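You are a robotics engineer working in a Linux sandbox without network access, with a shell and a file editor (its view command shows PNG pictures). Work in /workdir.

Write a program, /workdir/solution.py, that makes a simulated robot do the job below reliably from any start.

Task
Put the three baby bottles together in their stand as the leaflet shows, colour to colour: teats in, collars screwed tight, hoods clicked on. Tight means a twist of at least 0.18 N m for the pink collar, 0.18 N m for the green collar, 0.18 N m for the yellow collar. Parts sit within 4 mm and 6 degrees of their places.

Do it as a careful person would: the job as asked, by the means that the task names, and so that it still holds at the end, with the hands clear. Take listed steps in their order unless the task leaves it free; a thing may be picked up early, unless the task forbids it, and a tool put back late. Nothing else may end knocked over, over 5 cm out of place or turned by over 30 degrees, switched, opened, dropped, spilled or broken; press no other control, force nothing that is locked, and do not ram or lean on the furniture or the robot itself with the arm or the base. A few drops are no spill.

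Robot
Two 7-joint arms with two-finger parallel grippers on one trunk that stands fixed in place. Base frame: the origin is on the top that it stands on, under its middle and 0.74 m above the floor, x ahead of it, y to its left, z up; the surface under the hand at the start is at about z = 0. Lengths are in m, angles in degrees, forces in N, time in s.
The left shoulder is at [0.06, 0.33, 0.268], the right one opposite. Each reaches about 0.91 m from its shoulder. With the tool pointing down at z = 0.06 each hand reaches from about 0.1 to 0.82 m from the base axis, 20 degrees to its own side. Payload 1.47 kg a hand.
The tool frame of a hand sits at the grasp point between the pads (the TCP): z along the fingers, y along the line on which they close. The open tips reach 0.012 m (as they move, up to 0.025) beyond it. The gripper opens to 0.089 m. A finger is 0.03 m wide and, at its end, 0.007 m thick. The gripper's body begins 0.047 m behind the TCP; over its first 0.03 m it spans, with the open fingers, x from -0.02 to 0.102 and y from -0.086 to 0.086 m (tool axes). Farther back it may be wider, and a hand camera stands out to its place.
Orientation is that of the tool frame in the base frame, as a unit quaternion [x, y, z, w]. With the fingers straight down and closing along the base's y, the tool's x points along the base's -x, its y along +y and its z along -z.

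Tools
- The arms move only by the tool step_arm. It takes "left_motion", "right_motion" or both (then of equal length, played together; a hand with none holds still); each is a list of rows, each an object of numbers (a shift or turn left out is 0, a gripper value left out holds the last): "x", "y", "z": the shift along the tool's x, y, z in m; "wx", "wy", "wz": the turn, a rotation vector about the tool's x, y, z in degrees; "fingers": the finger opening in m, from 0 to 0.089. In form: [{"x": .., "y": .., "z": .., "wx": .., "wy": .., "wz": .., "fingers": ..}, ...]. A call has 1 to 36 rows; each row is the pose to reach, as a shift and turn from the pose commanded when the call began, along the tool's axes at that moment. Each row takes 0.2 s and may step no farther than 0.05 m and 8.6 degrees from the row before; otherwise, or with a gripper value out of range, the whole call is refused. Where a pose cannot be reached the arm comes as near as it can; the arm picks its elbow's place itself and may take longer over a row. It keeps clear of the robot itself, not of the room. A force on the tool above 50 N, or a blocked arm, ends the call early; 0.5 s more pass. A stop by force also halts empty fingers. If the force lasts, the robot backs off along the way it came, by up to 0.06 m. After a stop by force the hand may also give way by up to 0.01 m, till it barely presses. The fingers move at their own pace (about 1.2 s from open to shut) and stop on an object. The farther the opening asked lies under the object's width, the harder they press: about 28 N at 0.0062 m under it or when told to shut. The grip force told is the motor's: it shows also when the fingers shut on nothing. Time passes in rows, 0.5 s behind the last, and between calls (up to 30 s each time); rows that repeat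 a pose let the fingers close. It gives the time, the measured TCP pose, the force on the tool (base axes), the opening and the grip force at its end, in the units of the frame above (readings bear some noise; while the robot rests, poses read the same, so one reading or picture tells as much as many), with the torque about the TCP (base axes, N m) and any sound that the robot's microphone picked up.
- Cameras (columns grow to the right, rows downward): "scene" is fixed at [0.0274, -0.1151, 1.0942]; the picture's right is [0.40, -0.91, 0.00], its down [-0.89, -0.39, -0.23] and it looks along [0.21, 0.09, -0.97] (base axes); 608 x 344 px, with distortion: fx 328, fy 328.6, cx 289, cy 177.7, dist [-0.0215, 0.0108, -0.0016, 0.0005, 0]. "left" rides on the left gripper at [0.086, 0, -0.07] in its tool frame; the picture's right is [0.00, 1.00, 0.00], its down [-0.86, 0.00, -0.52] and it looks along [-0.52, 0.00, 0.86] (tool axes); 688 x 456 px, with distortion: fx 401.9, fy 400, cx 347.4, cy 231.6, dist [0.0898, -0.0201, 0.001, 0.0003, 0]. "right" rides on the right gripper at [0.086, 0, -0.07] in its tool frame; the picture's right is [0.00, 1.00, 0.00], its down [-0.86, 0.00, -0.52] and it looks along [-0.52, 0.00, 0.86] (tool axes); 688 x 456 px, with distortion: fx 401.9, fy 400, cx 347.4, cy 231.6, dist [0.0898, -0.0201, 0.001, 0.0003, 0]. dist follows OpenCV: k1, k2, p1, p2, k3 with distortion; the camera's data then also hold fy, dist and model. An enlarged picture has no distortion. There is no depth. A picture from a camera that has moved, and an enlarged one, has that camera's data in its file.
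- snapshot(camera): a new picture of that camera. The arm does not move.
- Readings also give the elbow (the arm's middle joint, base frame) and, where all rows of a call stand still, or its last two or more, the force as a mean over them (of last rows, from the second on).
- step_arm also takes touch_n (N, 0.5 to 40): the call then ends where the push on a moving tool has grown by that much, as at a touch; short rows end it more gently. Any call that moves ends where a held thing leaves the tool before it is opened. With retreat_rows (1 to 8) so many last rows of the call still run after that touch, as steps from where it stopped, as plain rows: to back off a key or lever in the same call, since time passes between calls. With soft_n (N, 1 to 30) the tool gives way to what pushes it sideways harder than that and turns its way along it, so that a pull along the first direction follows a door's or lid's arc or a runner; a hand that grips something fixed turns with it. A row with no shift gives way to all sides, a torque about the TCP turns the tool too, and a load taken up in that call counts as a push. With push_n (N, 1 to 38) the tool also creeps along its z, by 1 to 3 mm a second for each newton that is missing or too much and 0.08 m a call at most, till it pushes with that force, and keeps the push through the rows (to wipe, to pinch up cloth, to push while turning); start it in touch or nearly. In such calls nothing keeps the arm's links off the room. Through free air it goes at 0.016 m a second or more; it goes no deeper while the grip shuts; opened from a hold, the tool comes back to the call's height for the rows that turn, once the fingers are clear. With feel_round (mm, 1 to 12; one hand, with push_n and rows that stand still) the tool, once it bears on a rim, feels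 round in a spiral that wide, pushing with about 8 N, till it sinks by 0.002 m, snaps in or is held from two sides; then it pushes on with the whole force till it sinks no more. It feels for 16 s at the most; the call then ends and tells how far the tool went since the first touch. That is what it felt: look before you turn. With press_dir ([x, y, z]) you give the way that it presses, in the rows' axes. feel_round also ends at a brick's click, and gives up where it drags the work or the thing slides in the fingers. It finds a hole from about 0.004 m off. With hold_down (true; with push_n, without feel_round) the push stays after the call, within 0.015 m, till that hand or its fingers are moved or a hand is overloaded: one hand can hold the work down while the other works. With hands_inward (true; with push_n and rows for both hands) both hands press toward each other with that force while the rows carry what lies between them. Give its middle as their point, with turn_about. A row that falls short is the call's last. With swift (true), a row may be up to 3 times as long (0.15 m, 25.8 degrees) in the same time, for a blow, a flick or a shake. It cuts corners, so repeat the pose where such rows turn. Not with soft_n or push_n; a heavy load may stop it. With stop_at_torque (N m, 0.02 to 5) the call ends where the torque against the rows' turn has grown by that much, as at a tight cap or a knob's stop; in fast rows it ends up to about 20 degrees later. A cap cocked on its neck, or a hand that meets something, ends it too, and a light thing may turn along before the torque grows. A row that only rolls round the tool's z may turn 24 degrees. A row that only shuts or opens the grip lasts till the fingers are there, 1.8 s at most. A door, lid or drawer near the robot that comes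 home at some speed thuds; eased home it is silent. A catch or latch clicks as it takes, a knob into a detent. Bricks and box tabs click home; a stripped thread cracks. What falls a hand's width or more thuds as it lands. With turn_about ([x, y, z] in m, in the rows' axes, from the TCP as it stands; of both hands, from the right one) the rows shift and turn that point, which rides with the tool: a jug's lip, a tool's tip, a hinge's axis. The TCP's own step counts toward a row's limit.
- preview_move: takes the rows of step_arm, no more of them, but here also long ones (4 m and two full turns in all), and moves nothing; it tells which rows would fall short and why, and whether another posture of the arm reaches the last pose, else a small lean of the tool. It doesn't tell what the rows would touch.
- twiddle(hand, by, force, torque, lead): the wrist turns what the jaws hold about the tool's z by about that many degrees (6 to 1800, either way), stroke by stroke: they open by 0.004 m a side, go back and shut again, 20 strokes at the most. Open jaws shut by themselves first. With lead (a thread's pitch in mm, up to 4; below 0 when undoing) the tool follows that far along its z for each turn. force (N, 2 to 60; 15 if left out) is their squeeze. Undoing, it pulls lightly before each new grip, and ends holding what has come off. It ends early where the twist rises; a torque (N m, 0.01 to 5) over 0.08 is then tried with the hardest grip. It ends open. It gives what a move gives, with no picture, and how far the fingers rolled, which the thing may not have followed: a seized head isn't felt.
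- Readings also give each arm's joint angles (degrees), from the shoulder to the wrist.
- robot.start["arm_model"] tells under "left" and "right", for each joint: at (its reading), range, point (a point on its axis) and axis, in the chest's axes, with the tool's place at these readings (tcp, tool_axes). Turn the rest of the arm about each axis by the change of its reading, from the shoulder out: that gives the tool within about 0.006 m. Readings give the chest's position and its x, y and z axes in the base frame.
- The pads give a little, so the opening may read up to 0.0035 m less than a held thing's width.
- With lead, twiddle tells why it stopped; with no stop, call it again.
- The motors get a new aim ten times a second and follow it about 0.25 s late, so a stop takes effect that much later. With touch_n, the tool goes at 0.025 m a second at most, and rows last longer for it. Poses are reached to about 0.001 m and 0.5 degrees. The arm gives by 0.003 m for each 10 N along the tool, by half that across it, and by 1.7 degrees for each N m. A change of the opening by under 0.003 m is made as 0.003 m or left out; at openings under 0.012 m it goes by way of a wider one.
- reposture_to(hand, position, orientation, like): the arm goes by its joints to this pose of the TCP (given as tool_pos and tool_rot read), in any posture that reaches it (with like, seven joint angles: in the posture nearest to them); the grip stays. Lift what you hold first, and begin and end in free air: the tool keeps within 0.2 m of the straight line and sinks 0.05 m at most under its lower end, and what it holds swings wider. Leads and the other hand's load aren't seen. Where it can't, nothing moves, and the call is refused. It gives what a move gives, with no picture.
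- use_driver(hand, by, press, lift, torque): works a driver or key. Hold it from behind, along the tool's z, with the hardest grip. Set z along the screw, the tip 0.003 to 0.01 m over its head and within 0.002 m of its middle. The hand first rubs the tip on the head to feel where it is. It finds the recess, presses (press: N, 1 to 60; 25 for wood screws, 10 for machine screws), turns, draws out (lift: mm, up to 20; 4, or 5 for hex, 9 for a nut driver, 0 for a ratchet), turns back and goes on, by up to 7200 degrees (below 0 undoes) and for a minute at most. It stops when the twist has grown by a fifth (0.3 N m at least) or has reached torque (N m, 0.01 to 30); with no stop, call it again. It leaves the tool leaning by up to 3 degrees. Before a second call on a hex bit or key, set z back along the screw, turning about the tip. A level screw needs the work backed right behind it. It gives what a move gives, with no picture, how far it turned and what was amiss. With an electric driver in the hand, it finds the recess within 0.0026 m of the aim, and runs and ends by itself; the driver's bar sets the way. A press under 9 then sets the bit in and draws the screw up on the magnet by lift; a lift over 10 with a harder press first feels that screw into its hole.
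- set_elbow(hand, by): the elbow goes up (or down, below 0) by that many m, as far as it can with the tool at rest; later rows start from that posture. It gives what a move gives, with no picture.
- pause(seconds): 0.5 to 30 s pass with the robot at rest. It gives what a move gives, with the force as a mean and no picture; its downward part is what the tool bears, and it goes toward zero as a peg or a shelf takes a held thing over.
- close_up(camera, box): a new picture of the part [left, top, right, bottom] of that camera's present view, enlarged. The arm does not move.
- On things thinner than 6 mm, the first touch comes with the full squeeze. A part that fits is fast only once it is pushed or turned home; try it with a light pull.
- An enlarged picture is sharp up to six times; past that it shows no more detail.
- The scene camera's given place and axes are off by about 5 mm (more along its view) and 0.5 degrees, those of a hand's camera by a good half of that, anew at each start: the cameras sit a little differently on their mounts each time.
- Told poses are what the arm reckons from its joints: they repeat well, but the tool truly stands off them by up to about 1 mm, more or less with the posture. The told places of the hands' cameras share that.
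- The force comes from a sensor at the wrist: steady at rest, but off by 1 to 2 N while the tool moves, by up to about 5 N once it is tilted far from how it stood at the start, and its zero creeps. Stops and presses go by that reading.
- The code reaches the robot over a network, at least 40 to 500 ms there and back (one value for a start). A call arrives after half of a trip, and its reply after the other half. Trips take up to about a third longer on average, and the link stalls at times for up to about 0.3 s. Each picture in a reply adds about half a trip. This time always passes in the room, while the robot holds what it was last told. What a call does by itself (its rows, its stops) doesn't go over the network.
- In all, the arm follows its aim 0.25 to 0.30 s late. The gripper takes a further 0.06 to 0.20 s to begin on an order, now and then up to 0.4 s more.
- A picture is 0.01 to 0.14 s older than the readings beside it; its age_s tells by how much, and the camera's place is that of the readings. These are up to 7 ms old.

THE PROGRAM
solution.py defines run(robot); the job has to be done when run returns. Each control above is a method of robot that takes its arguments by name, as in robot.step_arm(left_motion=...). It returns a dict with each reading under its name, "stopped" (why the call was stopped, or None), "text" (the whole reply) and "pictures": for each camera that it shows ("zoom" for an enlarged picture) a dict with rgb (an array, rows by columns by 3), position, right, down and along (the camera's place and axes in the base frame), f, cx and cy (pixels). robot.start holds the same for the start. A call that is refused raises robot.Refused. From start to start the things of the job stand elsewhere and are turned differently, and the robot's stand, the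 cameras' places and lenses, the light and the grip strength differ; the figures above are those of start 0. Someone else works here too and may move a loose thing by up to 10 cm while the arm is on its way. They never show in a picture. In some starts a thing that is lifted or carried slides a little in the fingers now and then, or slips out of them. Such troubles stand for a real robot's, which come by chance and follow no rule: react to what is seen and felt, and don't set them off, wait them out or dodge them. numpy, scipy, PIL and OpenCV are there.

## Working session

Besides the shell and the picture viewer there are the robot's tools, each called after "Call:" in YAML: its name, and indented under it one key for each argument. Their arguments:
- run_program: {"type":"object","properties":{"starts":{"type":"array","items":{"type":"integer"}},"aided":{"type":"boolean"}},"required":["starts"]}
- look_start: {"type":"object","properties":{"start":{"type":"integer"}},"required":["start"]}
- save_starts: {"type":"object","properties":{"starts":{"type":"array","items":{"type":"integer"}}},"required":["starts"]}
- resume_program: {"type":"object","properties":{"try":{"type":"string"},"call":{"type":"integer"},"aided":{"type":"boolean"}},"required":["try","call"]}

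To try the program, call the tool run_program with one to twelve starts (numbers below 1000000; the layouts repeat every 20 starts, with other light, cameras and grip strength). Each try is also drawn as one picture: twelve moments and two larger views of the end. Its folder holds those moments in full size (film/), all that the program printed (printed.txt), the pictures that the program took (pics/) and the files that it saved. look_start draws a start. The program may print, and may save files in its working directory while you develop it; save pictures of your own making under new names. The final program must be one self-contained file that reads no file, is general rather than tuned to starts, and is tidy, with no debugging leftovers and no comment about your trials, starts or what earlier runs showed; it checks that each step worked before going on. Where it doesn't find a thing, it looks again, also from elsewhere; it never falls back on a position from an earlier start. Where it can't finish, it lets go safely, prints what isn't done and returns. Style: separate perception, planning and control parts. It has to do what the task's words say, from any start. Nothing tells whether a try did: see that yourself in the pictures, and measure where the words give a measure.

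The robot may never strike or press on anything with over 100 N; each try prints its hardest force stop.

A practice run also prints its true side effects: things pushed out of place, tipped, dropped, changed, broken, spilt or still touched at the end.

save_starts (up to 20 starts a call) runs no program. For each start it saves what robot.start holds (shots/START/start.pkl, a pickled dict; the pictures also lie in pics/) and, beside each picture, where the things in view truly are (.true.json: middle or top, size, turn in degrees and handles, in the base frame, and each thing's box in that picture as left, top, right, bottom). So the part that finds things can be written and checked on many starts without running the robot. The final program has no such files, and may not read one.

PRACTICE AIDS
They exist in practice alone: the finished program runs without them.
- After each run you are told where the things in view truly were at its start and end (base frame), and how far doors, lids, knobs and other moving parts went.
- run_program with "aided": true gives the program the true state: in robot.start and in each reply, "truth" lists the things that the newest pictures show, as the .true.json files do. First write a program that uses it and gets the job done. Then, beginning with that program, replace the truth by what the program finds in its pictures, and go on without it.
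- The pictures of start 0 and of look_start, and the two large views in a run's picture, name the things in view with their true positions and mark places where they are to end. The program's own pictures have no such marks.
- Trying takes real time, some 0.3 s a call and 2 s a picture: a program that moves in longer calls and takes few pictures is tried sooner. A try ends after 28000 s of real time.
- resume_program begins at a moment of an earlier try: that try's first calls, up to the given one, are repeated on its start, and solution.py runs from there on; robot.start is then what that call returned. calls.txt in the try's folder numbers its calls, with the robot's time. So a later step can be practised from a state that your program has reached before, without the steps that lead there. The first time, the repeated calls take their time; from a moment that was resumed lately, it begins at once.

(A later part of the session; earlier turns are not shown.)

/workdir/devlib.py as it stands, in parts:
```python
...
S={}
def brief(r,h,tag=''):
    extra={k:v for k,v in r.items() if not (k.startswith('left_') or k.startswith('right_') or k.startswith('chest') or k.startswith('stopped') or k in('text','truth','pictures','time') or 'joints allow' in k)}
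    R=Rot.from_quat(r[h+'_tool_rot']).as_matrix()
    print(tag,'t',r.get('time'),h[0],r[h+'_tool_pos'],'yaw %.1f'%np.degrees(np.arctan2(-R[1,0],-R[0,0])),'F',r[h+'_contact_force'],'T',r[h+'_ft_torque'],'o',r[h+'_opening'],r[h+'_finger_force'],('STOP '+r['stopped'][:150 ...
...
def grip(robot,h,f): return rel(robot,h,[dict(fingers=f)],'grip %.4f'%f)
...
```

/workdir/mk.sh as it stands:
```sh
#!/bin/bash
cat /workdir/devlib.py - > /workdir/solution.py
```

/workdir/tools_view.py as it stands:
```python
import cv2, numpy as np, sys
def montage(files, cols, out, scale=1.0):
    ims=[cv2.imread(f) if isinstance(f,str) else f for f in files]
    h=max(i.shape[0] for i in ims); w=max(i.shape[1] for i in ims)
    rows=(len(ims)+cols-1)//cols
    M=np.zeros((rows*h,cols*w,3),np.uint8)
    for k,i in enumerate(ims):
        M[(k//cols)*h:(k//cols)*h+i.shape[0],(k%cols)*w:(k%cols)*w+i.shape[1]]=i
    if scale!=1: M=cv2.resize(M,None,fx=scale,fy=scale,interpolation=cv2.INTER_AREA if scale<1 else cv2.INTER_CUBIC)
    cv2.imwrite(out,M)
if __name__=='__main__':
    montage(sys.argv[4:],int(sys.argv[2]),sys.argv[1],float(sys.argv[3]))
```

Call:
resume_program:
  try: "005_start0"
  call: 54
  aided: true

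```text
start 0: the program ran to its end; ended at 162 s after 41 calls; force stops 0; side effects: feed bottle pink is still touched; feed collar pink is still touched; feed teat green is still touched; picture: runs/007_start0/film.png
truly, at the start (base frame, m): bottle stand middle [0.382, -0.042, 0.02], turned -91.0 degrees; pink baby bottle middle [0.235, 0.206, 0.056], turned -88.0 degrees; teat middle [0.531, 0.361, 0.019], turned 77.0 degrees; green baby bottle middle [0.379, 0.311, 0.056], turned -175.0 degrees; teat middle [0.442, 0.194, 0.019], turned -152.0 degrees; yellow baby bottle middle [0.556, 0.029, 0.056], turned 120.0 degrees; teat middle [0.332, 0.149, 0.019], turned 33.0 degrees; pink collar middle [0.285, -0.427, 0.009], turned -132.0 degrees; pink hood middle [0.53, -0.126, 0.023], turned 146.0 degrees; green collar middle [0.201, -0.281, 0.009], turned -172.0 degrees; green hood middle [0.216, -0.186, 0.023], turned -163.0 degrees; yellow collar middle [0.248, 0.047, 0.009], turned 124.0 degrees; yellow hood middle [0.318, -0.275, 0.023], turned 10.0 degrees; leaflet middle [0.711, -0.004, 0.133], turned -89.0 degrees
truly, at the end (base frame, m): bottle stand middle [0.382, -0.041, 0.02], turned -91.0 degrees; pink baby bottle middle [0.384, 0.051, 0.065], turned -48.0 degrees; teat middle [0.531, 0.361, 0.019], turned 77.0 degrees; green baby bottle middle [0.379, 0.311, 0.056], turned -175.0 degrees; teat middle [0.385, 0.053, 0.134], turned -108.0 degrees; yellow baby bottle middle [0.556, 0.029, 0.056], turned 120.0 degrees; teat middle [0.332, 0.149, 0.019], turned 33.0 degrees; pink collar middle [0.385, 0.052, 0.119], turned -119.0 degrees; pink hood middle [0.53, -0.126, 0.023], turned 146.0 degrees; green collar middle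 [0.201, -0.281, 0.009], turned -172.0 degrees; green hood middle [0.216, -0.186, 0.023], turned -163.0 degrees; yellow collar middle [0.248, 0.047, 0.009], turned 124.0 degrees; yellow hood middle [0.318, -0.275, 0.023], turned 10.0 degrees; leaflet middle [0.711, -0.004, 0.133], turned -89.0 degrees
[0.3852, 0.0481, 0.1135] yaw 110.6 F [-3.8, -5.7, 20.6] T [-0.45, 0.25, 0.15] o 0.0492 27.1  
   TRUE pink baby bottle [0.385, 0.05, 0.062] 57.0 1 [0.006, 0.118] 
   TRUE pink collar [0.385, 0.05, 0.116] -10.0 1 [0.107, 0.125] 
REL grip 0.0600 t 139.3 r [0.3854, 0.048, 0.1152] yaw 110.4 F [-0.1, 0.2, 0.4] T [-0.03, -0.01, 0.0] o 0.0604 0.0  
REL back t 141.9 r [0.384, 0.0482, 0.1042] yaw -69.6 F [0.2, 0.5, 3.4] T [-0.09, 0.02, 0.02] o 0.0604 0.0  
REL grip 0.0000 t 143.8 r [0.3836, 0.0485, 0.104] yaw -69.6 F [0.0, -0.3, 3.1] T [-0.02, 0.04, 0.0] o 0.0499 26.6  
REL push25 t 145.9 r [0.3836, 0.0504, 0.1017] yaw -107.6 F [-0.4, 0.2, 1.5] T [-0.1, 0.01, 0.0] o 0.0499 26.5 STOP stopped in row 5 (right hand): the torque grew by the amount asked; the commanded pose is now the measured one 
   TRUE pink baby bottle [0.384, 0.05, 0.064] 176.0 1 [0.008, 0.121] 
   TRUE pink collar [0.384, 0.051, 0.119] 108.0 1 [0.109, 0.128] 
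REL grip 0.0600 t 147.7 r [0.3846, 0.0507, 0.1033] yaw -107.5 F [-0.4, -0.4, 3.1] T [-0.03, -0.03, 0.02] o 0.0604 0.0  
REL back t 150.3 r [0.3846, 0.0512, 0.1032] yaw 72.6 F [-0.3, -0.4, 2.6] T [-0.01, -0.02, -0.02] o 0.0604 0.0  
REL grip 0.0000 t 152.2 r [0.3846, 0.0514, 0.1031] yaw 72.8 F [0.2, -1.1, 4.4] T [-0.06, 0.0, -0.02] o 0.0499 26.2  
REL push25 t 154.0 r [0.3864, 0.0525, 0.1027] yaw 41.7 F [0.4, -0.7, 2.2] T [-0.1, 0.06, -0.01] o 0.0499 26.4 STOP stopped in row 4 (right hand): the torque grew by the amount asked; the commanded pose is now the measured one 
   TRUE pink baby bottle [0.384, 0.05, 0.065] -48.0 1 [0.008, 0.121] 
   TRUE pink collar [0.385, 0.051, 0.119] -117.0 1 [0.109, 0.128] 
REL grip 0.0600 t 155.8 r [0.3864, 0.0528, 0.1037] yaw 41.7 F [0.1, -0.8, 3.6] T [0.02, 0.06, 0.02] o 0.06 0.1  
REL back t 157.5 r [0.3864, 0.0529, 0.1044] yaw 91.9 F [0.1, -0.4, 3.3] T [0.0, 0.05, -0.01] o 0.06 0.1  {'right hand out of reach, approached as far as the arm can': 'row 3 (row 3: joint 7 at its end (1 is at the shoulder); short by 0.0 m and 10.0 degrees)'}
REL grip 0.0000 t 159.4 r [0.3848, 0.0529, 0.1049] yaw 91.9 F [-2.5, -0.1, 4.3] T [-0.04, 0.22, 0.01] o 0.0508 26.6  
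REL push25 t 161.8 r [0.3864, 0.0534, 0.1037] yaw 50.1 F [0.8, 0.2, 1.6] T [-0.12, 0.07, -0.01] o 0.0504 25.8 STOP stopped in row 5 (right hand): the torque grew by the amount asked; the commanded pose is now the measured one 
   TRUE pink baby bottle [0.384, 0.051, 0.065] -48.0 2 [0.008, 0.121] 
   TRUE pink collar [0.385, 0.052, 0.119] -119.0 2 [0.109, 0.128]
```

```bash
cd /workdir; d=$(ls -d runs/* | tail -1); cut -c1-420 $d/printed.txt | head -30
```

```text
REL nopush t 94.0 r [0.3839, 0.0483, 0.1374] yaw -170.0 F [-0.1, -0.4, 0.7] T [-0.13, -0.09, -0.01] o 0.0496 27.3  
   TRUE pink baby bottle [0.383, 0.049, 0.064] -109.0 0 [0.008, 0.12] 
   TRUE pink collar [0.383, 0.049, 0.122] -112.0 0 [0.113, 0.13] 
REL push3 t 95.6 r [0.3842, 0.0482, 0.1372] yaw 169.9 F [0.3, -1.8, 4.0] T [-0.21, 0.11, 0.01] o 0.0496 27.2  
   TRUE pink baby bottle [0.383, 0.049, 0.064] -117.0 0 [0.008, 0.12] 
   TRUE pink collar [0.384, 0.049, 0.122] -132.0 0 [0.113, 0.13] 
REL push6 t 97.2 r [0.3842, 0.0481, 0.1369] yaw 149.9 F [-0.2, -3.0, 6.4] T [-0.37, 0.1, 0.01] o 0.0496 26.1  
   TRUE pink baby bottle [0.383, 0.049, 0.064] -117.0 0 [0.008, 0.12] 
   TRUE pink collar [0.384, 0.049, 0.121] -152.0 0 [0.113, 0.13] 
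REL push10 t 98.7 r [0.3836, 0.0481, 0.1372] yaw 129.9 F [-1.0, -2.4, 8.1] T [-0.39, 0.25, 0.01] o 0.0496 27.4  
   TRUE pink baby bottle [0.383, 0.049, 0.064] -117.0 0 [0.008, 0.12] 
   TRUE pink collar [0.383, 0.05, 0.121] -172.0 0 [0.112, 0.13] 
REL push15 t 100.3 r [0.3841, 0.049, 0.1365] yaw 110.1 F [-2.6, -5.1, 15.5] T [-0.2, 0.23, 0.03] o 0.0496 26.8  
   TRUE pink baby bottle [0.384, 0.05, 0.064] -117.0 1 [0.008, 0.121] 
   TRUE pink collar [0.384, 0.051, 0.121] 169.0 1 [0.112, 0.13] 
REL grip 0.0600 t 102.5 r [0.3837, 0.0491, 0.1367] yaw 110.4 F [0.1, 0.3, -0.4] T [-0.05, 0.02, 0.0] o 0.0595 0.0  
REL back t 105.1 r [0.3828, 0.0482, 0.129] yaw -69.5 F [0.0, 0.6, 0.0] T [-0.08, 0.0, 0.0] o 0.0595 0.0  
REL grip 0.0000 t 107.2 r [0.383, 0.0478, 0.129] yaw -69.8 F [0.3, -0.1, 0.4] T [0.01, 0.04, 0.0] o 0.0492 26.7  
REL push8 t 111.6 r [0.3834, 0.0483, 0.1273] yaw 110.0 F [-1.2, -2.9, 7.9] T [-0.31, 0.3, 0.02] o 0.0492 27.1  
   TRUE pink baby bottle [0.384, 0.049, 0.064] -121.0 0 [0.008, 0.12] 
   TRUE pink collar [0.384, 0.049, 0.12] -11.0 0 [0.111, 0.128] 
REL grip 0.0600 t 113.8 r [0.3836, 0.0482, 0.1273] yaw 110.0 F [0.5, 0.0, -0.2] T [0.01, 0.08, 0.0] o 0.0604 0.0  
REL back t 116.4 r [0.3841, 0.0475, 0.1239] yaw -69.5 F [0.4, -0.1, -0.2] T [0.0, 0.05, 0.0] o 0.0604 0.0  
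REL grip 0.0000 t 118.0 r [0.3835, 0.0484, 0.1236] yaw -69.6 F [-0.4, 0.0, 0.2] T [-0.01, -0.05, 0.0] o 0.0492 27.0  
REL push15 t 122.3 r [0.3846, 0.0482, 0.1215] yaw 110.1 F [-3.5, -4.8, 15.2] T [-0.27, 0.27, 0.03] o 0.0492 27.2  
   TRUE pink baby bottle [0.384, 0.049, 0.064] -123.0 1 [0.008, 0.12] 
   TRUE pink collar [0.385, 0.049, 0.118] 170.0 1 [0.109, 0.127] 
REL grip 0.0600 t 124.5 r [0.3846, 0.048, 0.1217] yaw 110.1 F [0.8, 0.3, -0.3] T [-0.05, 0.13, 0.0] o 0.06 0.1  
REL back t 127.1 r [0.3833, 0.0486, 0.1144] yaw -69.6 F [1.1, 0.4, -0.1] T [-0.06, 0.17, 0.0] o 0.06 0.0  
REL grip 0.0000 t 129.0 r [0.3839, 0.0485, 0.1154] yaw -69.8 F [-0.2, -0.6, 3.2] T [-0.09, 0.11, 0.0] o 0.0492 27.4  
```

```bash
cd /workdir; d=$(ls -d runs/* | tail -1); cut -c1-420 $d/printed.txt | sed -n 31,34p; python3 tools_view.py tmp/a.png 4 .5 $(ls $d/pics/*right.png | tail -n 8)
```

```text
REL push20 t 136.6 r [0.3852, 0.0481, 0.1135] yaw 110.6 F [-3.8, -5.7, 20.6] T [-0.45, 0.25, 0.15] o 0.0492 27.1  
   TRUE pink baby bottle [0.385, 0.05, 0.062] 57.0 1 [0.006, 0.118] 
   TRUE pink collar [0.385, 0.05, 0.116] -10.0 1 [0.107, 0.125] 
REL grip 0.0600 t 139.3 r [0.3854, 0.048, 0.1152] yaw 110.4 F [-0.1, 0.2, 0.4] T [-0.03, -0.01, 0.0] o 0.0604 0.0  
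```

View /workdir/tmp/a.png

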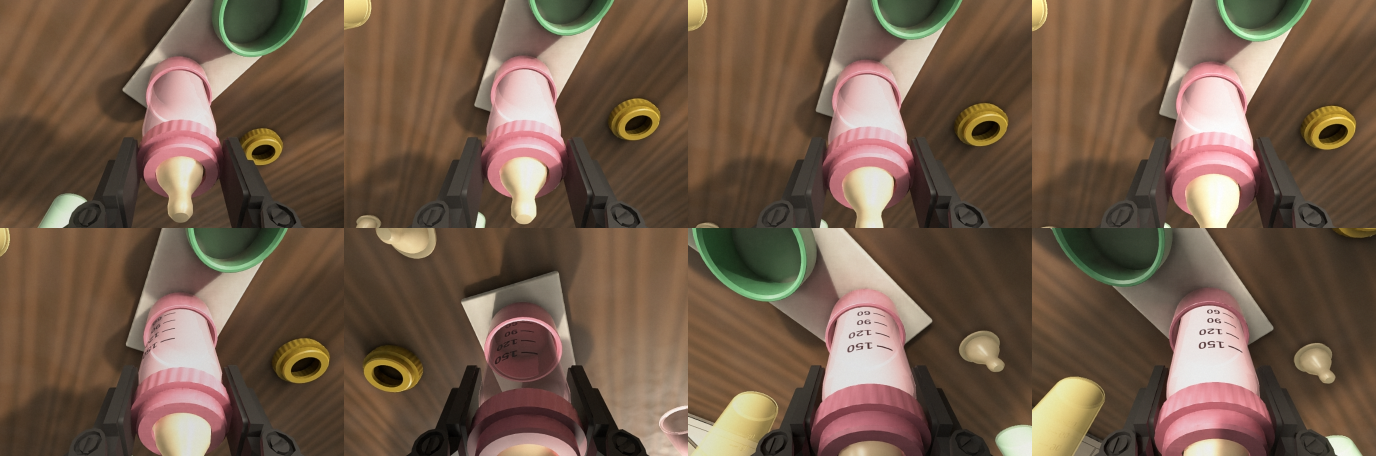

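```bash
cd /workdir; cat >> devlib.py <<'E'
def line(robot,h,n=1,hold=3,tag='',f=None,quiet=False,kw={},**d):
    rows=[{k:v*(i+1)/n for k,v in d.items()} for i in range(n)]
    rows+=[dict(rows[-1]) for _ in range(hold)]
    if f is not None:
        for r in rows: r['fingers']=f
    S['r']=robot.step_arm(**{h+'_motion':rows},**kw)
    if not quiet: brief(S['r'],h,tag)
    return S['r']
def one(r,*names):
    out=[]
    for t in r['truth']:
        if t['name'] in names and t['foot_top_z'][0]>.002: out.append('%s %s y%d t%d z%s'%(t['name'][-6:],t['centre'][:2],t['yaw'],t['tilt'],t['foot_top_z'][0]))
    return ' | '.join(out)
def short(r,h,tag=''):
    R=Rot.from_quat(r[h+'_tool_rot']).as_matrix()
    snd=[ (k,v) for k,v in r.items() if 'sound' in k or 'heard' in k or 'microphone' in k]
    print(tag,r[h+'_tool_pos'],'yaw %.1f'%np.degrees(np.arctan2(-R[1,0],-R[0,0])),'F',r[h+'_contact_force'],'T',r[h+'_ft_torque'],r[h+'_opening'],one(r,'pink baby bottle','pink collar','pink hood'),(r['stopped'] or '')[:90],snd or '')
E
./mk.sh <<'E'
def run(robot):
    h='right'
    S['r']=robot.pause(seconds=.5)
    robot.snapshot(camera=h)
    def L(tag,**k): r=line(robot,h,quiet=True,**k); short(r,h,tag); return r
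    L('press',z=.002)
    L('turn',wz=120,z=.001,n=8)
    for i in range(1):
        L('up',z=-.002); grip(robot,h,.06); line(robot,h,wz=-240,n=12,quiet=True); grip(robot,h,0)
        L('press',z=.002)
        for k in range(4): L('turn',wz=60,z=.0005,n=4)
    L('up',z=-.002); grip(robot,h,.06); line(robot,h,wz=-240,n=12,quiet=True); grip(robot,h,0)
    L('press',z=.006,n=3)
    L('press',z=.005,n=3)
    for k in range(16): L('turn',wz=15,z=.0001,n=2)
    for k in range(8): L('unturn',wz=-8,n=2)
    print(S['r']['text'])
E
```

```text
(no output)
```

Call:
resume_program:
  try: "005_start0"
  call: 54
  aided: true

```text
start 0: the program ran to its end; ended at 172 s after 43 calls; force stops 0; side effects: feed collar pink is still touched; picture: runs/008_start0/film.png
truly, at the start (base frame, m): bottle stand middle [0.382, -0.042, 0.02], turned -91.0 degrees; pink baby bottle middle [0.235, 0.206, 0.056], turned -88.0 degrees; teat middle [0.531, 0.361, 0.019], turned 77.0 degrees; green baby bottle middle [0.379, 0.311, 0.056], turned -175.0 degrees; teat middle [0.442, 0.194, 0.019], turned -152.0 degrees; yellow baby bottle middle [0.556, 0.029, 0.056], turned 120.0 degrees; teat middle [0.332, 0.149, 0.019], turned 33.0 degrees; pink collar middle [0.285, -0.427, 0.009], turned -132.0 degrees; pink hood middle [0.53, -0.126, 0.023], turned 146.0 degrees; green collar middle [0.201, -0.281, 0.009], turned -172.0 degrees; green hood middle [0.216, -0.186, 0.023], turned -163.0 degrees; yellow collar middle [0.248, 0.047, 0.009], turned 124.0 degrees; yellow hood middle [0.318, -0.275, 0.023], turned 10.0 degrees; leaflet middle [0.711, -0.004, 0.133], turned -89.0 degrees
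truly, at the end (base frame, m): bottle stand middle [0.382, -0.041, 0.02], turned -91.0 degrees; pink baby bottle middle [0.385, 0.05, 0.064], turned -84.0 degrees; teat middle [0.531, 0.361, 0.019], turned 77.0 degrees; green baby bottle middle [0.379, 0.311, 0.056], turned -175.0 degrees; teat middle [0.385, 0.051, 0.135], turned -168.0 degrees; yellow baby bottle middle [0.556, 0.029, 0.056], turned 120.0 degrees; teat middle [0.332, 0.149, 0.019], turned 33.0 degrees; pink collar middle [0.385, 0.05, 0.117], turned 114.0 degrees; green collar middle [0.201, -0.281, 0.009], turned -172.0 degrees; green hood middle [0.216, -0.186, 0.023], turned -163.0 degrees; yellow collar middle [0.248, 0.047, 0.009], turned 124.0 degrees; yellow hood middle [0.318, -0.275, 0.023], turned 10.0 degrees; leaflet middle [0.711, -0.004, 0.133], turned -89.0 degrees
 -1.6, 11.3] T [-0.18, 0.12, -0.01] 0.0492 bottle [0.385, 0.05] y-86 t0 z0.008 | collar [0.385, 0.05] y65 t0 z0.108  
turn [0.3847, 0.0492, 0.1282] yaw 110.1 F [-1.0, -2.3, 11.3] T [-0.2, 0.02, 0.0] 0.0492 bottle [0.385, 0.05] y-90 t0 z0.008 | collar [0.385, 0.05] y50 t0 z0.108  
unturn [0.385, 0.0491, 0.1283] yaw 117.9 F [-0.2, -1.4, 8.7] T [-0.12, -0.05, -0.02] 0.0492 bottle [0.385, 0.05] y-88 t0 z0.008 | collar [0.385, 0.05] y58 t0 z0.108  
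unturn [0.3849, 0.049, 0.1279] yaw 125.7 F [-0.5, -0.9, 9.1] T [-0.1, 0.01, -0.01] 0.0492 bottle [0.385, 0.05] y-87 t0 z0.008 | collar [0.385, 0.05] y66 t0 z0.108  
unturn [0.3847, 0.0488, 0.1279] yaw 134.0 F [-1.0, -1.0, 8.4] T [-0.05, -0.01, -0.02] 0.0492 bottle [0.385, 0.05] y-86 t0 z0.008 | collar [0.385, 0.05] y74 t0 z0.108  
unturn [0.3843, 0.0492, 0.1275] yaw 142.0 F [0.2, -1.1, 8.1] T [-0.12, 0.11, -0.02] 0.0492 bottle [0.385, 0.05] y-86 t0 z0.008 | collar [0.385, 0.05] y82 t0 z0.108  
unturn [0.3844, 0.0492, 0.1276] yaw 150.1 F [-0.9, -2.5, 10.8] T [-0.16, 0.13, -0.02] 0.0492 bottle [0.385, 0.05] y-85 t0 z0.008 | collar [0.385, 0.05] y90 t0 z0.108  
unturn [0.3844, 0.0492, 0.1276] yaw 157.9 F [-0.9, -1.7, 10.5] T [-0.22, 0.09, -0.02] 0.0492 bottle [0.385, 0.05] y-85 t0 z0.008 | collar [0.385, 0.05] y98 t0 z0.108  
unturn [0.3846, 0.0491, 0.1276] yaw 165.9 F [-1.7, -1.8, 11.2] T [-0.18, 0.29, -0.01] 0.0492 bottle [0.385, 0.05] y-84 t0 z0.008 | collar [0.385, 0.05] y106 t0 z0.109  
unturn [0.3846, 0.0492, 0.1277] yaw 173.9 F [-1.7, -1.7, 11.4] T [-0.22, 0.22, -0.02] 0.0492 bottle [0.385, 0.05] y-84 t0 z0.008 | collar [0.385, 0.05] y114 t0 z0.109  
time: 171.7
left_tool_pos: [0.3992, 0.3493, 0.2801]
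left_tool_rot: [0.996, -0.086, 0.0, -0.002]
left_contact_force: [0.2, 0.3, 0.0]
left_mean force: [0.18, 0.19, -0.06]
left_ft_torque: [-0.05, 0.03, 0.0]
left_opening: 0.0496
left_finger_force: 0.1
left_joint angles: [1.6, -27.1, -4.0, 134.0, -2.1, 73.0, -11.2]
left_elbow: [-0.0271, 0.3361, 0.553]
right_tool_pos: [0.3846, 0.0492, 0.1277]
right_tool_rot: [0.999, -0.053, -0.002, -0.003]
right_contact_force: [-1.7, -1.7, 11.4]
right_mean force: [-1.84, -1.76, 11.42]
right_ft_torque: [-0.22, 0.22, -0.02]
right_opening: 0.0492
right_finger_force: 26.9
right_joint angles: [11.9, 15.9, 39.4, 118.7, -12.8, 49.5, 64.6]
right_elbow: [0.1699, -0.273, 0.5389]
right joints allow a turn about the tool's z of: [110.0, -270.0]
chest position: [0.0001, 0.0, 0.268]
chest axes: [[1.0, 0.0, 0.0001], [0.0, 1.0, 0.0], [-0.0001, 0.0, 1.0]]
```

```bash
cd /workdir; d=$(ls -d runs/* | tail -1); cut -c1-420 $d/printed.txt | grep -v '^left\|^right\|^chest' | head -40
```

```text
press [0.3833, 0.0484, 0.1377] yaw -129.8 F [-0.2, -0.7, 3.7] T [-0.1, 0.05, 0.0] 0.0496 bottle [0.383, 0.049] y-69 t0 z0.008 | collar [0.383, 0.049] y-71 t0 z0.113  
turn [0.3838, 0.0478, 0.1367] yaw 110.4 F [-0.4, -1.3, 3.6] T [-0.05, 0.07, 0.01] 0.0496 bottle [0.383, 0.049] y-73 t0 z0.008 | collar [0.384, 0.049] y169 t0 z0.112  
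up [0.3838, 0.0477, 0.1368] yaw 110.4 F [0.3, 0.0, 0.4] T [-0.06, 0.06, 0.0] 0.0496 bottle [0.383, 0.049] y-73 t0 z0.008 | collar [0.384, 0.049] y169 t0 z0.112  
REL grip 0.0600 t 100.3 r [0.3836, 0.0479, 0.1369] yaw 110.1 F [0.4, 0.5, 0.2] T [-0.08, 0.07, 0.0] o 0.0595 0.0  
REL grip 0.0000 t 106.0 r [0.3838, 0.0483, 0.1367] yaw -10.1 F [0.2, 0.3, 0.6] T [-0.06, 0.04, 0.0] o 0.0496 27.2  
press [0.3839, 0.0484, 0.1366] yaw -10.1 F [-0.5, -1.2, 4.5] T [-0.13, 0.08, 0.01] 0.0496 bottle [0.384, 0.049] y-74 t0 z0.008 | collar [0.384, 0.049] y169 t0 z0.112  
turn [0.384, 0.0483, 0.1362] yaw -69.8 F [-1.3, -1.4, 4.3] T [-0.09, 0.03, 0.02] 0.0496 bottle [0.384, 0.049] y-75 t1 z0.008 | collar [0.384, 0.049] y109 t0 z0.112  
turn [0.3843, 0.0482, 0.1357] yaw -129.8 F [-0.1, -0.9, 3.9] T [-0.05, -0.01, 0.0] 0.0496 bottle [0.384, 0.049] y-76 t1 z0.008 | collar [0.384, 0.049] y49 t1 z0.111  
turn [0.3846, 0.0478, 0.1352] yaw 169.9 F [-0.6, -2.0, 4.3] T [-0.28, 0.0, 0.01] 0.0496 bottle [0.384, 0.049] y-77 t1 z0.008 | collar [0.385, 0.048] y-11 t1 z0.111  
turn [0.3839, 0.0476, 0.1345] yaw 109.9 F [-0.5, -0.6, 3.6] T [-0.24, 0.09, 0.0] 0.0496 bottle [0.384, 0.048] y-79 t0 z0.008 | collar [0.384, 0.048] y-71 t0 z0.11  
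up [0.3838, 0.0474, 0.1346] yaw 109.9 F [0.0, -0.2, 0.6] T [-0.12, 0.06, 0.0] 0.0496 bottle [0.384, 0.048] y-79 t0 z0.008 | collar [0.384, 0.048] y-71 t0 z0.11  
REL grip 0.0600 t 119.3 r [0.3837, 0.0473, 0.1346] yaw 110.0 F [0.1, 0.0, -0.2] T [-0.01, 0.02, 0.01] o 0.0595 0.0  
REL grip 0.0000 t 125.0 r [0.384, 0.048, 0.1347] yaw -9.9 F [0.3, 0.3, 0.1] T [-0.06, 0.05, 0.0] o 0.0496 27.4  
press [0.3837, 0.0486, 0.1345] yaw -10.0 F [-1.0, -3.5, 12.4] T [-0.24, 0.15, 0.0] 0.0496 bottle [0.384, 0.049] y-79 t0 z0.008 | collar [0.384, 0.049] y-71 t0 z0.11  
press [0.3842, 0.0494, 0.1342] yaw -10.0 F [-2.5, -6.7, 22.2] T [-0.42, 0.14, -0.02] 0.0496 bottle [0.384, 0.049] y-79 t1 z0.007 | collar [0.385, 0.05] y-71 t1 z0.11  
turn [0.3843, 0.0493, 0.1334] yaw -24.8 F [-2.4, -5.8, 20.6] T [-0.28, 0.17, 0.02] 0.0492 bottle [0.384, 0.049] y-80 t1 z0.007 | collar [0.385, 0.05] y-85 t1 z0.11  
turn [0.3845, 0.0495, 0.1332] yaw -39.7 F [-3.9, -6.5, 20.8] T [-0.39, 0.19, 0.01] 0.0492 bottle [0.384, 0.049] y-80 t1 z0.007 | collar [0.385, 0.05] y-100 t1 z0.11  
turn [0.3845, 0.0497, 0.1329] yaw -54.9 F [-3.0, -5.7, 20.5] T [-0.24, 0.2, 0.02] 0.0492 bottle [0.384, 0.05] y-80 t1 z0.007 | collar [0.385, 0.05] y-115 t1 z0.109  
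turn [0.385, 0.0498, 0.1327] yaw -70.1 F [-3.5, -5.3, 20.1] T [-0.16, 0.23, 0.04] 0.0492 bottle [0.384, 0.05] y-80 t1 z0.007 | collar [0.385, 0.051] y-131 t1 z0.109  
turn [0.3847, 0.0497, 0.1326] yaw -84.9 F [-3.3, -5.9, 20.7] T [-0.12, 0.18, 0.01] 0.0492 bottle [0.384, 0.05] y-80 t1 z0.007 | collar [0.385, 0.051] y-145 t1 z0.109  
turn [0.3851, 0.0497, 0.1324] yaw -99.8 F [-2.5, -4.5, 17.9] T [-0.15, 0.09, 0.01] 0.0492 bottle [0.385, 0.05] y-80 t1 z0.007 | collar [0.385, 0.051] y-160 t1 z0.109  
turn [0.3855, 0.0499, 0.1323] yaw -114.9 F [-2.4, -4.0, 17.5] T [-0.13, 0.02, 0.01] 0.0492 bottle [0.385, 0.05] y-81 t1 z0.007 | collar [0.386, 0.051] y-175 t1 z0.109  
turn [0.3855, 0.0492, 0.132] yaw -129.8 F [-1.7, -2.8, 16.3] T [-0.16, -0.04, 0.0] 0.0492 bottle [0.385, 0.05] y-81 t1 z0.007 | collar [0.386, 0.05] y170 t1 z0.109  
turn [0.3857, 0.0492, 0.1318] yaw -144.9 F [-2.1, -4.5, 16.5] T [-0.4, -0.04, 0.0] 0.0492 bottle [0.385, 0.05] y-82 t1 z0.007 | collar [0.386, 0.05] y155 t1 z0.109  
turn [0.3857, 0.0491, 0.1315] yaw -160.1 F [-1.3, -3.5, 16.8] T [-0.39, -0.1, 0.01] 0.0492 bottle [0.385, 0.05] y-82 t1 z0.008 | collar [0.386, 0.05] y139 t1 z0.108  
turn [0.3856, 0.0493, 0.1314] yaw -175.1 F [-2.1, -4.6, 16.5] T [-0.42, -0.03, 0.02] 0.0492 bottle [0.385, 0.05] y-82 t1 z0.008 | collar [0.386, 0.05] y125 t1 z0.108  
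turn [0.3851, 0.049, 0.131] yaw 170.0 F [-3.5, -4.7, 17.0] T [-0.42, -0.02, 0.02] 0.0492 bottle [0.385, 0.05] y-83 t1 z0.008 | collar [0.385, 0.05] y110 t1 z0.108  
turn [0.3845, 0.0491, 0.1305] yaw 155.0 F [-3.0, -4.1, 15.2] T [-0.38, 0.08, 0.03] 0.0492 bottle [0.384, 0.05] y-83 t0 z0.008 | collar [0.385, 0.05] y95 t0 z0.108  
turn [0.3848, 0.0485, 0.1298] yaw 140.1 F [-4.3, -5.0, 18.4] T [-0.2, 0.15, -0.01] 0.0492 bottle [0.385, 0.05] y-84 t0 z0.008 | collar [0.385, 0.05] y80 t0 z0.108  
turn [0.3848, 0.049, 0.1287] yaw 125.2 F [-2.5, -1.6, 11.3] T [-0.18, 0.12, -0.01] 0.0492 bottle [0.385, 0.05] y-86 t0 z0.008 | collar [0.385, 0.05] y65 t0 z0.108  
turn [0.3847, 0.0492, 0.1282] yaw 110.1 F [-1.0, -2.3, 11.3] T [-0.2, 0.02, 0.0] 0.0492 bottle [0.385, 0.05] y-90 t0 z0.008 | collar [0.385, 0.05] y50 t0 z0.108  
unturn [0.385, 0.0491, 0.1283] yaw 117.9 F [-0.2, -1.4, 8.7] T [-0.12, -0.05, -0.02] 0.0492 bottle [0.385, 0.05] y-88 t0 z0.008 | collar [0.385, 0.05] y58 t0 z0.108  
unturn [0.3849, 0.049, 0.1279] yaw 125.7 F [-0.5, -0.9, 9.1] T [-0.1, 0.01, -0.01] 0.0492 bottle [0.385, 0.05] y-87 t0 z0.008 | collar [0.385, 0.05] y66 t0 z0.108  
unturn [0.3847, 0.0488, 0.1279] yaw 134.0 F [-1.0, -1.0, 8.4] T [-0.05, -0.01, -0.02] 0.0492 bottle [0.385, 0.05] y-86 t0 z0.008 | collar [0.385, 0.05] y74 t0 z0.108  
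unturn [0.3843, 0.0492, 0.1275] yaw 142.0 F [0.2, -1.1, 8.1] T [-0.12, 0.11, -0.02] 0.0492 bottle [0.385, 0.05] y-86 t0 z0.008 | collar [0.385, 0.05] y82 t0 z0.108  
unturn [0.3844, 0.0492, 0.1276] yaw 150.1 F [-0.9, -2.5, 10.8] T [-0.16, 0.13, -0.02] 0.0492 bottle [0.385, 0.05] y-85 t0 z0.008 | collar [0.385, 0.05] y90 t0 z0.108  
unturn [0.3844, 0.0492, 0.1276] yaw 157.9 F [-0.9, -1.7, 10.5] T [-0.22, 0.09, -0.02] 0.0492 bottle [0.385, 0.05] y-85 t0 z0.008 | collar [0.385, 0.05] y98 t0 z0.108  
unturn [0.3846, 0.0491, 0.1276] yaw 165.9 F [-1.7, -1.8, 11.2] T [-0.18, 0.29, -0.01] 0.0492 bottle [0.385, 0.05] y-84 t0 z0.008 | collar [0.385, 0.05] y106 t0 z0.109  
unturn [0.3846, 0.0492, 0.1277] yaw 173.9 F [-1.7, -1.7, 11.4] T [-0.22, 0.22, -0.02] 0.0492 bottle [0.385, 0.05] y-84 t0 z0.008 | collar [0.385, 0.05] y114 t0 z0.109  
time: 171.7
```

```bash
cd /workdir; ./mk.sh <<'E'
def run(robot):
    h='right'
    S['r']=robot.pause(seconds=.5)
    robot.snapshot(camera=h)
    def L(tag,**k): r=line(robot,h,quiet=True,**k); short(r,h,tag); return r
    L('up',z=-.005); grip(robot,h,.06); L('back',wz=-180,z=-.004,n=10); grip(robot,h,0)
    L('press',z=.005)
    for k in range(12): L('turn',wz=20,z=.0002,n=2)
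    L('up',z=-.005); grip(robot,h,.06); L('back',wz=-200,z=-.009,n=10); grip(robot,h,0.046)
    robot.snapshot(camera=h)
    L('touch',z=.006,n=6,hold=0,kw=dict(touch_n=3))
    grip(robot,h,0)
    robot.snapshot(camera=h)
    L('press',z=.008,n=3)
    L('press',z=.006,n=3)
    for k in range(10): L('turn',wz=8,n=2)
E
```

```text
(no output)
```

Call:
resume_program:
  try: "008_start0"
  call: 97
  aided: true

```text
start 0: the program ran to its end; ended at 238 s after 39 calls; force stops 0; side effects: feed collar pink is still touched; picture: runs/009_start0/film.png
truly, at the start (base frame, m): bottle stand middle [0.382, -0.042, 0.02], turned -91.0 degrees; pink baby bottle middle [0.235, 0.206, 0.056], turned -88.0 degrees; teat middle [0.531, 0.361, 0.019], turned 77.0 degrees; green baby bottle middle [0.379, 0.311, 0.056], turned -175.0 degrees; teat middle [0.442, 0.194, 0.019], turned -152.0 degrees; yellow baby bottle middle [0.556, 0.029, 0.056], turned 120.0 degrees; teat middle [0.332, 0.149, 0.019], turned 33.0 degrees; pink collar middle [0.285, -0.427, 0.009], turned -132.0 degrees; pink hood middle [0.53, -0.126, 0.023], turned 146.0 degrees; green collar middle [0.201, -0.281, 0.009], turned -172.0 degrees; green hood middle [0.216, -0.186, 0.023], turned -163.0 degrees; yellow collar middle [0.248, 0.047, 0.009], turned 124.0 degrees; yellow hood middle [0.318, -0.275, 0.023], turned 10.0 degrees; leaflet middle [0.711, -0.004, 0.133], turned -89.0 degrees
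truly, at the end (base frame, m): bottle stand middle [0.383, -0.041, 0.02], turned -91.0 degrees; pink baby bottle middle [0.385, 0.05, 0.063], turned 69.0 degrees; teat middle [0.531, 0.361, 0.019], turned 77.0 degrees; green baby bottle middle [0.379, 0.311, 0.056], turned -175.0 degrees; teat middle [0.384, 0.05, 0.134], turned -17.0 degrees; yellow baby bottle middle [0.556, 0.029, 0.056], turned 120.0 degrees; teat middle [0.332, 0.149, 0.019], turned 33.0 degrees; pink collar middle [0.385, 0.05, 0.116], turned 153.0 degrees; pink hood middle [0.53, -0.126, 0.023], turned 146.0 degrees; green collar middle [0.201, -0.281, 0.009], turned -172.0 degrees; green hood middle [0.216, -0.186, 0.023], turned -163.0 degrees; yellow collar middle [0.248, 0.047, 0.009], turned 124.0 degrees; yellow hood middle [0.318, -0.275, 0.023], turned 10.0 degrees; leaflet middle [0.711, -0.004, 0.133], turned -89.0 degrees
6 t0 z0.109  
REL grip 0.0460 t 213.1 r [0.3836, 0.048, 0.1379] yaw -46.1 F [0.1, 0.0, 0.5] T [-0.01, 0.03, -0.01] o 0.0508 15.7  
touch [0.3837, 0.0482, 0.1377] yaw -46.1 F [0.3, 0.1, 0.5] T [-0.07, 0.07, -0.01] 0.0508 bottle [0.384, 0.05] y150 t0 z0.008 | collar [0.384, 0.05] y-126 t0 z0.109 stopped in row 3 (right hand): the force on the tool changed by as much as was asked; the  
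REL grip 0.0000 t 215.8 r [0.3838, 0.0483, 0.1378] yaw -46.1 F [0.2, 0.2, 0.5] T [-0.06, 0.04, -0.01] o 0.0508 27.7  
press [0.3847, 0.0493, 0.136] yaw -46.1 F [-0.9, -3.4, 14.1] T [-0.17, 0.15, 0.03] 0.0508 bottle [0.384, 0.05] y150 t1 z0.007 | collar [0.384, 0.051] y-126 t1 z0.107  
press [0.385, 0.0493, 0.1317] yaw -45.9 F [-1.5, -3.8, 16.8] T [-0.17, 0.12, 0.04] 0.0508 bottle [0.385, 0.05] y149 t1 z0.007 | collar [0.385, 0.05] y-127 t1 z0.107  
turn [0.3844, 0.0489, 0.1307] yaw -53.7 F [-1.6, -1.8, 13.0] T [-0.14, 0.11, 0.03] 0.0508 bottle [0.384, 0.05] y141 t0 z0.007 | collar [0.385, 0.05] y-134 t0 z0.107  
turn [0.3843, 0.0491, 0.1302] yaw -62.0 F [-2.3, -2.2, 12.5] T [-0.03, 0.11, 0.03] 0.0508 bottle [0.384, 0.05] y133 t0 z0.008 | collar [0.385, 0.051] y-143 t0 z0.107  
turn [0.3847, 0.0493, 0.1301] yaw -69.6 F [-1.4, -1.8, 11.3] T [-0.06, 0.04, 0.03] 0.0508 bottle [0.385, 0.05] y125 t0 z0.007 | collar [0.385, 0.05] y-151 t0 z0.107  
turn [0.3845, 0.0493, 0.1299] yaw -77.9 F [-1.6, -1.4, 12.5] T [-0.12, 0.13, 0.01] 0.0508 bottle [0.385, 0.05] y117 t0 z0.007 | collar [0.385, 0.05] y-159 t0 z0.107  
turn [0.3846, 0.0496, 0.1297] yaw -85.5 F [-0.8, -0.9, 11.0] T [-0.01, 0.07, 0.01] 0.0508 bottle [0.385, 0.05] y109 t0 z0.007 | collar [0.385, 0.051] y-166 t0 z0.107  
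turn [0.3844, 0.0493, 0.1291] yaw -94.0 F [-1.5, -1.5, 10.8] T [-0.12, 0.13, 0.02] 0.0508 bottle [0.384, 0.05] y101 t0 z0.007 | collar [0.385, 0.05] y-175 t0 z0.107  
turn [0.3848, 0.0495, 0.129] yaw -102.0 F [-1.1, -1.2, 10.6] T [-0.1, 0.09, 0.0] 0.0508 bottle [0.385, 0.05] y93 t0 z0.007 | collar [0.385, 0.05] y177 t0 z0.107  
turn [0.3847, 0.0493, 0.1289] yaw -109.7 F [-1.0, -0.1, 9.3] T [-0.07, 0.01, 0.0] 0.0508 bottle [0.385, 0.05] y85 t0 z0.007 | collar [0.385, 0.05] y169 t0 z0.107  
turn [0.3847, 0.0494, 0.1288] yaw -117.9 F [-0.8, -0.8, 8.8] T [-0.04, 0.18, 0.01] 0.0508 bottle [0.385, 0.05] y77 t0 z0.007 | collar [0.385, 0.05] y161 t0 z0.107  
turn [0.3843, 0.0493, 0.1284] yaw -125.9 F [0.1, 0.5, 7.2] T [0.01, -0.03, -0.01] 0.0508 bottle [0.385, 0.05] y69 t0 z0.007 | collar [0.385, 0.05] y153 t0 z0.107
```

```bash
cd /workdir; d=$(ls -d runs/* | tail -1); echo $d; tail -2 runs/008*/calls.txt; cut -c1-220 $d/printed.txt | grep -v '^left\|^right\|^chest' | head -22
```

```text
runs/009_start0
96 169.9 s step_arm
97 171.7 s step_arm
up [0.3837, 0.0481, 0.1281] yaw 173.9 F [0.3, 0.3, 3.2] T [-0.07, 0.03, -0.01] 0.0492 bottle [0.384, 0.049] y-84 t0 z0.008 | collar [0.384, 0.049] y114 t0 z0.109  
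REL grip 0.0600 t 176.4 r [0.3836, 0.048, 0.1269] yaw 173.9 F [-0.2, 0.1, -0.1] T [-0.02, -0.02, -0.01] o 0.0604 0.1  
back [0.3833, 0.048, 0.1309] yaw -6.0 F [0.3, 0.7, 0.2] T [-0.12, 0.05, 0.0] 0.0604 bottle [0.384, 0.049] y-84 t0 z0.008 | collar [0.384, 0.049] y114 t0 z0.109  
REL grip 0.0000 t 181.8 r [0.3834, 0.048, 0.131] yaw -6.0 F [0.1, 0.7, 0.3] T [-0.12, 0.03, -0.01] o 0.0492 27.1  
press [0.3839, 0.049, 0.1309] yaw -6.0 F [-0.9, -1.7, 10.4] T [-0.25, 0.13, -0.01] 0.0492 bottle [0.384, 0.049] y-84 t0 z0.008 | collar [0.384, 0.05] y114 t0 z0.109  
turn [0.3841, 0.0493, 0.1307] yaw -26.0 F [-0.9, -1.1, 10.4] T [-0.2, 0.08, -0.01] 0.0492 bottle [0.385, 0.05] y-85 t0 z0.008 | collar [0.385, 0.05] y94 t0 z0.109  
turn [0.3841, 0.0495, 0.1305] yaw -45.9 F [-1.2, -1.4, 10.4] T [-0.12, 0.12, 0.0] 0.0492 bottle [0.385, 0.05] y-87 t0 z0.008 | collar [0.385, 0.05] y74 t0 z0.108  
turn [0.3841, 0.0493, 0.1301] yaw -66.0 F [-0.2, -0.3, 9.3] T [-0.1, 0.17, 0.0] 0.0492 bottle [0.385, 0.05] y-93 t0 z0.008 | collar [0.385, 0.05] y54 t0 z0.108  
turn [0.3847, 0.0497, 0.1299] yaw -85.8 F [-1.2, -0.9, 10.1] T [-0.18, 0.07, 0.0] 0.0492 bottle [0.385, 0.05] y-107 t0 z0.008 | collar [0.385, 0.05] y34 t0 z0.108  
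turn [0.3847, 0.0493, 0.1291] yaw -106.1 F [-0.1, 0.4, 6.6] T [-0.09, -0.05, 0.0] 0.0492 bottle [0.385, 0.05] y-111 t0 z0.007 | collar [0.385, 0.05] y14 t0 z0.108  
turn [0.3846, 0.0492, 0.1289] yaw -126.0 F [0.5, 0.1, 6.9] T [-0.17, -0.18, -0.01] 0.0492 bottle [0.384, 0.05] y-116 t0 z0.007 | collar [0.385, 0.05] y-6 t0 z0.108  
turn [0.3849, 0.0486, 0.1289] yaw -145.8 F [0.9, 0.1, 6.9] T [-0.34, -0.11, -0.01] 0.0492 bottle [0.385, 0.05] y-124 t0 z0.007 | collar [0.385, 0.049] y-26 t0 z0.107  
turn [0.3846, 0.0489, 0.1287] yaw -165.9 F [1.3, 0.5, 5.4] T [-0.16, -0.13, 0.01] 0.0492 bottle [0.384, 0.05] y-131 t0 z0.007 | collar [0.385, 0.05] y-46 t0 z0.107  
turn [0.385, 0.0481, 0.1287] yaw 174.0 F [1.0, -0.8, 8.1] T [-0.41, 0.05, 0.0] 0.0492 bottle [0.385, 0.049] y-150 t0 z0.007 | collar [0.385, 0.049] y-66 t0 z0.107  
turn [0.385, 0.0486, 0.1285] yaw 153.9 F [0.2, -1.8, 9.0] T [-0.43, 0.12, -0.01] 0.0492 bottle [0.385, 0.05] y-170 t0 z0.007 | collar [0.385, 0.05] y-86 t0 z0.107  
turn [0.3849, 0.0485, 0.1285] yaw 134.2 F [-0.9, -2.0, 9.7] T [-0.42, 0.24, 0.0] 0.0492 bottle [0.385, 0.05] y170 t0 z0.007 | collar [0.385, 0.05] y-106 t0 z0.107  
turn [0.3846, 0.0488, 0.1284] yaw 114.1 F [-0.7, -1.5, 8.5] T [-0.14, 0.13, 0.0] 0.0492 bottle [0.384, 0.05] y150 t0 z0.007 | collar [0.384, 0.05] y-126 t0 z0.107  
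up [0.3837, 0.0484, 0.129] yaw 114.1 F [0.8, 0.4, 1.9] T [-0.04, -0.04, -0.01] 0.0492 bottle [0.384, 0.05] y150 t0 z0.008 | collar [0.384, 0.05] y-126 t0 z0.108  
REL grip 0.0600 t 207.8 r [0.3833, 0.0484, 0.1287] yaw 114.1 F [0.4, 0.3, -0.2] T [-0.04, 0.07, -0.01] o 0.0595 0.1  
back [0.3836, 0.048, 0.1378] yaw -46.1 F [0.1, 0.1, 0.2] T [-0.01, 0.03, -0.01] 0.0595 bottle [0.384, 0.05] y150 t0 z0.008 | collar [0.384, 0.05] y-126 t0 z0.109  
REL grip 0.0460 t 213.1 r [0.3836, 0.048, 0.1379] yaw -46.1 F [0.1, 0.0, 0.5] T [-0.01, 0.03, -0.01] o 0.0508 15.7  
touch [0.3837, 0.0482, 0.1377] yaw -46.1 F [0.3, 0.1, 0.5] T [-0.07, 0.07, -0.01] 0.0508 bottle [0.384, 0.05] y150 t0 z0.008 | collar [0.384, 0.05] y-126 t0 z0.109 stopped in row 3 (right hand): the force on the tool cha
```

```bash
cd /workdir; ./mk.sh <<'E'
def run(robot):
    h='right'
    S['r']=robot.pause(seconds=.5)
    robot.snapshot(camera=h)
    def L(tag,**k): r=line(robot,h,quiet=True,**k); short(r,h,tag); return r
    L('up',z=-.003); grip(robot,h,.06); L('back',wz=-80,z=-.0165,n=10); grip(robot,h,0.0)
    grip(robot,h,S['r']['right_opening']+.003)
    L('touch',z=.008,n=8,hold=0,kw=dict(touch_n=3))
    grip(robot,h,0)
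    robot.snapshot(camera=h)
    L('press',z=.008,n=3)
    for k in range(3): L('turn',wz=8,n=2)
    L('press',z=.006,n=3)
    for k in range(3): L('turn',wz=8,n=2)
    L('press',z=.005,n=3)
    for k in range(3): L('turn',wz=8,n=2)
    L('turn',wz=40,n=4,hold=0)
    robot.snapshot(camera=h)
E
```

```text
(no output)
```

Call:
resume_program:
  try: "009_start0"
  call: 136
  aided: true

```text
start 0: the program ran to its end; ended at 278 s after 24 calls; force stops 1, the hardest at 50 N; side effects: feed collar pink is still touched; picture: runs/010_start0/film.png
truly, at the start (base frame, m): bottle stand middle [0.382, -0.042, 0.02], turned -91.0 degrees; pink baby bottle middle [0.235, 0.206, 0.056], turned -88.0 degrees; teat middle [0.531, 0.361, 0.019], turned 77.0 degrees; green baby bottle middle [0.379, 0.311, 0.056], turned -175.0 degrees; teat middle [0.442, 0.194, 0.019], turned -152.0 degrees; yellow baby bottle middle [0.556, 0.029, 0.056], turned 120.0 degrees; teat middle [0.332, 0.149, 0.019], turned 33.0 degrees; pink collar middle [0.285, -0.427, 0.009], turned -132.0 degrees; pink hood middle [0.53, -0.126, 0.023], turned 146.0 degrees; green collar middle [0.201, -0.281, 0.009], turned -172.0 degrees; green hood middle [0.216, -0.186, 0.023], turned -163.0 degrees; yellow collar middle [0.248, 0.047, 0.009], turned 124.0 degrees; yellow hood middle [0.318, -0.275, 0.023], turned 10.0 degrees; leaflet middle [0.711, -0.004, 0.133], turned -89.0 degrees
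truly, at the end (base frame, m): bottle stand middle [0.383, -0.04, 0.02], turned -91.0 degrees; pink baby bottle middle [0.385, 0.051, 0.064], turned -39.0 degrees; teat middle [0.531, 0.361, 0.019], turned 77.0 degrees; green baby bottle middle [0.379, 0.311, 0.056], turned -175.0 degrees; teat middle [0.386, 0.052, 0.135], turned -125.0 degrees; teat middle [0.332, 0.149, 0.019], turned 33.0 degrees; pink collar middle [0.386, 0.052, 0.117], turned 45.0 degrees; green collar middle [0.201, -0.281, 0.009], turned -172.0 degrees; green hood middle [0.216, -0.186, 0.023], turned -163.0 degrees; yellow collar middle [0.248, 0.047, 0.009], turned 124.0 degrees; yellow hood middle [0.318, -0.275, 0.023], turned 10.0 degrees; leaflet middle [0.711, -0.004, 0.133], turned -89.0 degrees
 t0 z0.008 | collar [0.384, 0.05] y153 t0 z0.108 stopped in row 6 (right hand): the force on the tool changed by as much as was asked; the  
REL grip 0.0000 t 253.6 r [0.3839, 0.0478, 0.1413] yaw -46.0 F [0.1, 0.1, 2.1] T [-0.01, 0.06, -0.01] o 0.0424 27.2  
press [0.3845, 0.049, 0.1405] yaw -45.9 F [-2.0, -3.1, 18.9] T [-0.45, 0.3, 0.0] 0.0424 bottle [0.384, 0.05] y69 t0 z0.007 | collar [0.384, 0.05] y153 t0 z0.107  
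turn [0.3843, 0.0501, 0.1403] yaw -53.8 F [-1.4, -3.1, 15.6] T [-0.24, 0.29, 0.03] 0.0424 bottle [0.385, 0.05] y61 t0 z0.007 | collar [0.385, 0.051] y145 t0 z0.107  
turn [0.3844, 0.0498, 0.1402] yaw -61.8 F [-2.1, -3.0, 17.0] T [-0.28, 0.28, 0.03] 0.0424 bottle [0.385, 0.05] y53 t0 z0.007 | collar [0.385, 0.05] y137 t0 z0.107  
turn [0.3845, 0.0502, 0.1402] yaw -69.8 F [-1.1, -2.3, 14.4] T [-0.16, 0.31, 0.01] 0.042 bottle [0.385, 0.051] y45 t0 z0.007 | collar [0.385, 0.051] y130 t0 z0.107  
press [0.3853, 0.0505, 0.1404] yaw -69.6 F [-4.5, -7.2, 31.3] T [-0.39, 0.48, 0.02] 0.0424 bottle [0.385, 0.051] y45 t0 z0.007 | collar [0.385, 0.051] y130 t0 z0.107  
turn [0.385, 0.0503, 0.1404] yaw -77.7 F [-4.2, -5.6, 27.8] T [-0.33, 0.42, 0.09] 0.042 bottle [0.385, 0.051] y38 t0 z0.007 | collar [0.385, 0.051] y122 t0 z0.107  
turn [0.3853, 0.0503, 0.1404] yaw -85.8 F [-4.9, -5.5, 27.9] T [-0.32, 0.45, 0.07] 0.042 bottle [0.385, 0.051] y30 t0 z0.007 | collar [0.385, 0.051] y114 t0 z0.107  
turn [0.3854, 0.051, 0.1405] yaw -93.6 F [-2.5, -3.3, 23.0] T [-0.27, 0.28, 0.07] 0.042 bottle [0.385, 0.051] y22 t1 z0.007 | collar [0.385, 0.052] y106 t1 z0.107  
press [0.3858, 0.0516, 0.1406] yaw -93.7 F [-5.9, -7.7, 36.6] T [-0.37, 0.61, 0.06] 0.042 bottle [0.386, 0.051] y22 t1 z0.007 | collar [0.386, 0.052] y106 t1 z0.107  
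turn [0.3857, 0.0514, 0.1407] yaw -101.6 F [-7.1, -9.1, 37.1] T [-0.36, 0.52, 0.16] 0.042 bottle [0.385, 0.051] y14 t1 z0.007 | collar [0.386, 0.052] y98 t1 z0.107  
turn [0.3854, 0.0509, 0.1409] yaw -106.7 F [-0.8, -1.3, 2.3] T [-0.17, 0.08, -0.02] 0.042 bottle [0.385, 0.051] y9 t0 z0.008 | collar [0.385, 0.052] y93 t0 z0.108 stopped in row 3 (right hand): the force on the tool passed its limit at 50 N (the reading 
turn [0.3859, 0.051, 0.1414] yaw -114.4 F [0.2, -0.3, 1.7] T [-0.01, 0.05, -0.02] 0.042 bottle [0.385, 0.051] y2 t1 z0.008 | collar [0.386, 0.052] y86 t1 z0.108  
turn [0.3856, 0.0507, 0.1414] yaw -154.9 F [1.0, -1.6, 1.7] T [-0.32, 0.03, -0.01] 0.042 bottle [0.385, 0.051] y-39 t1 z0.008 | collar [0.386, 0.051] y45 t1 z0.108
```

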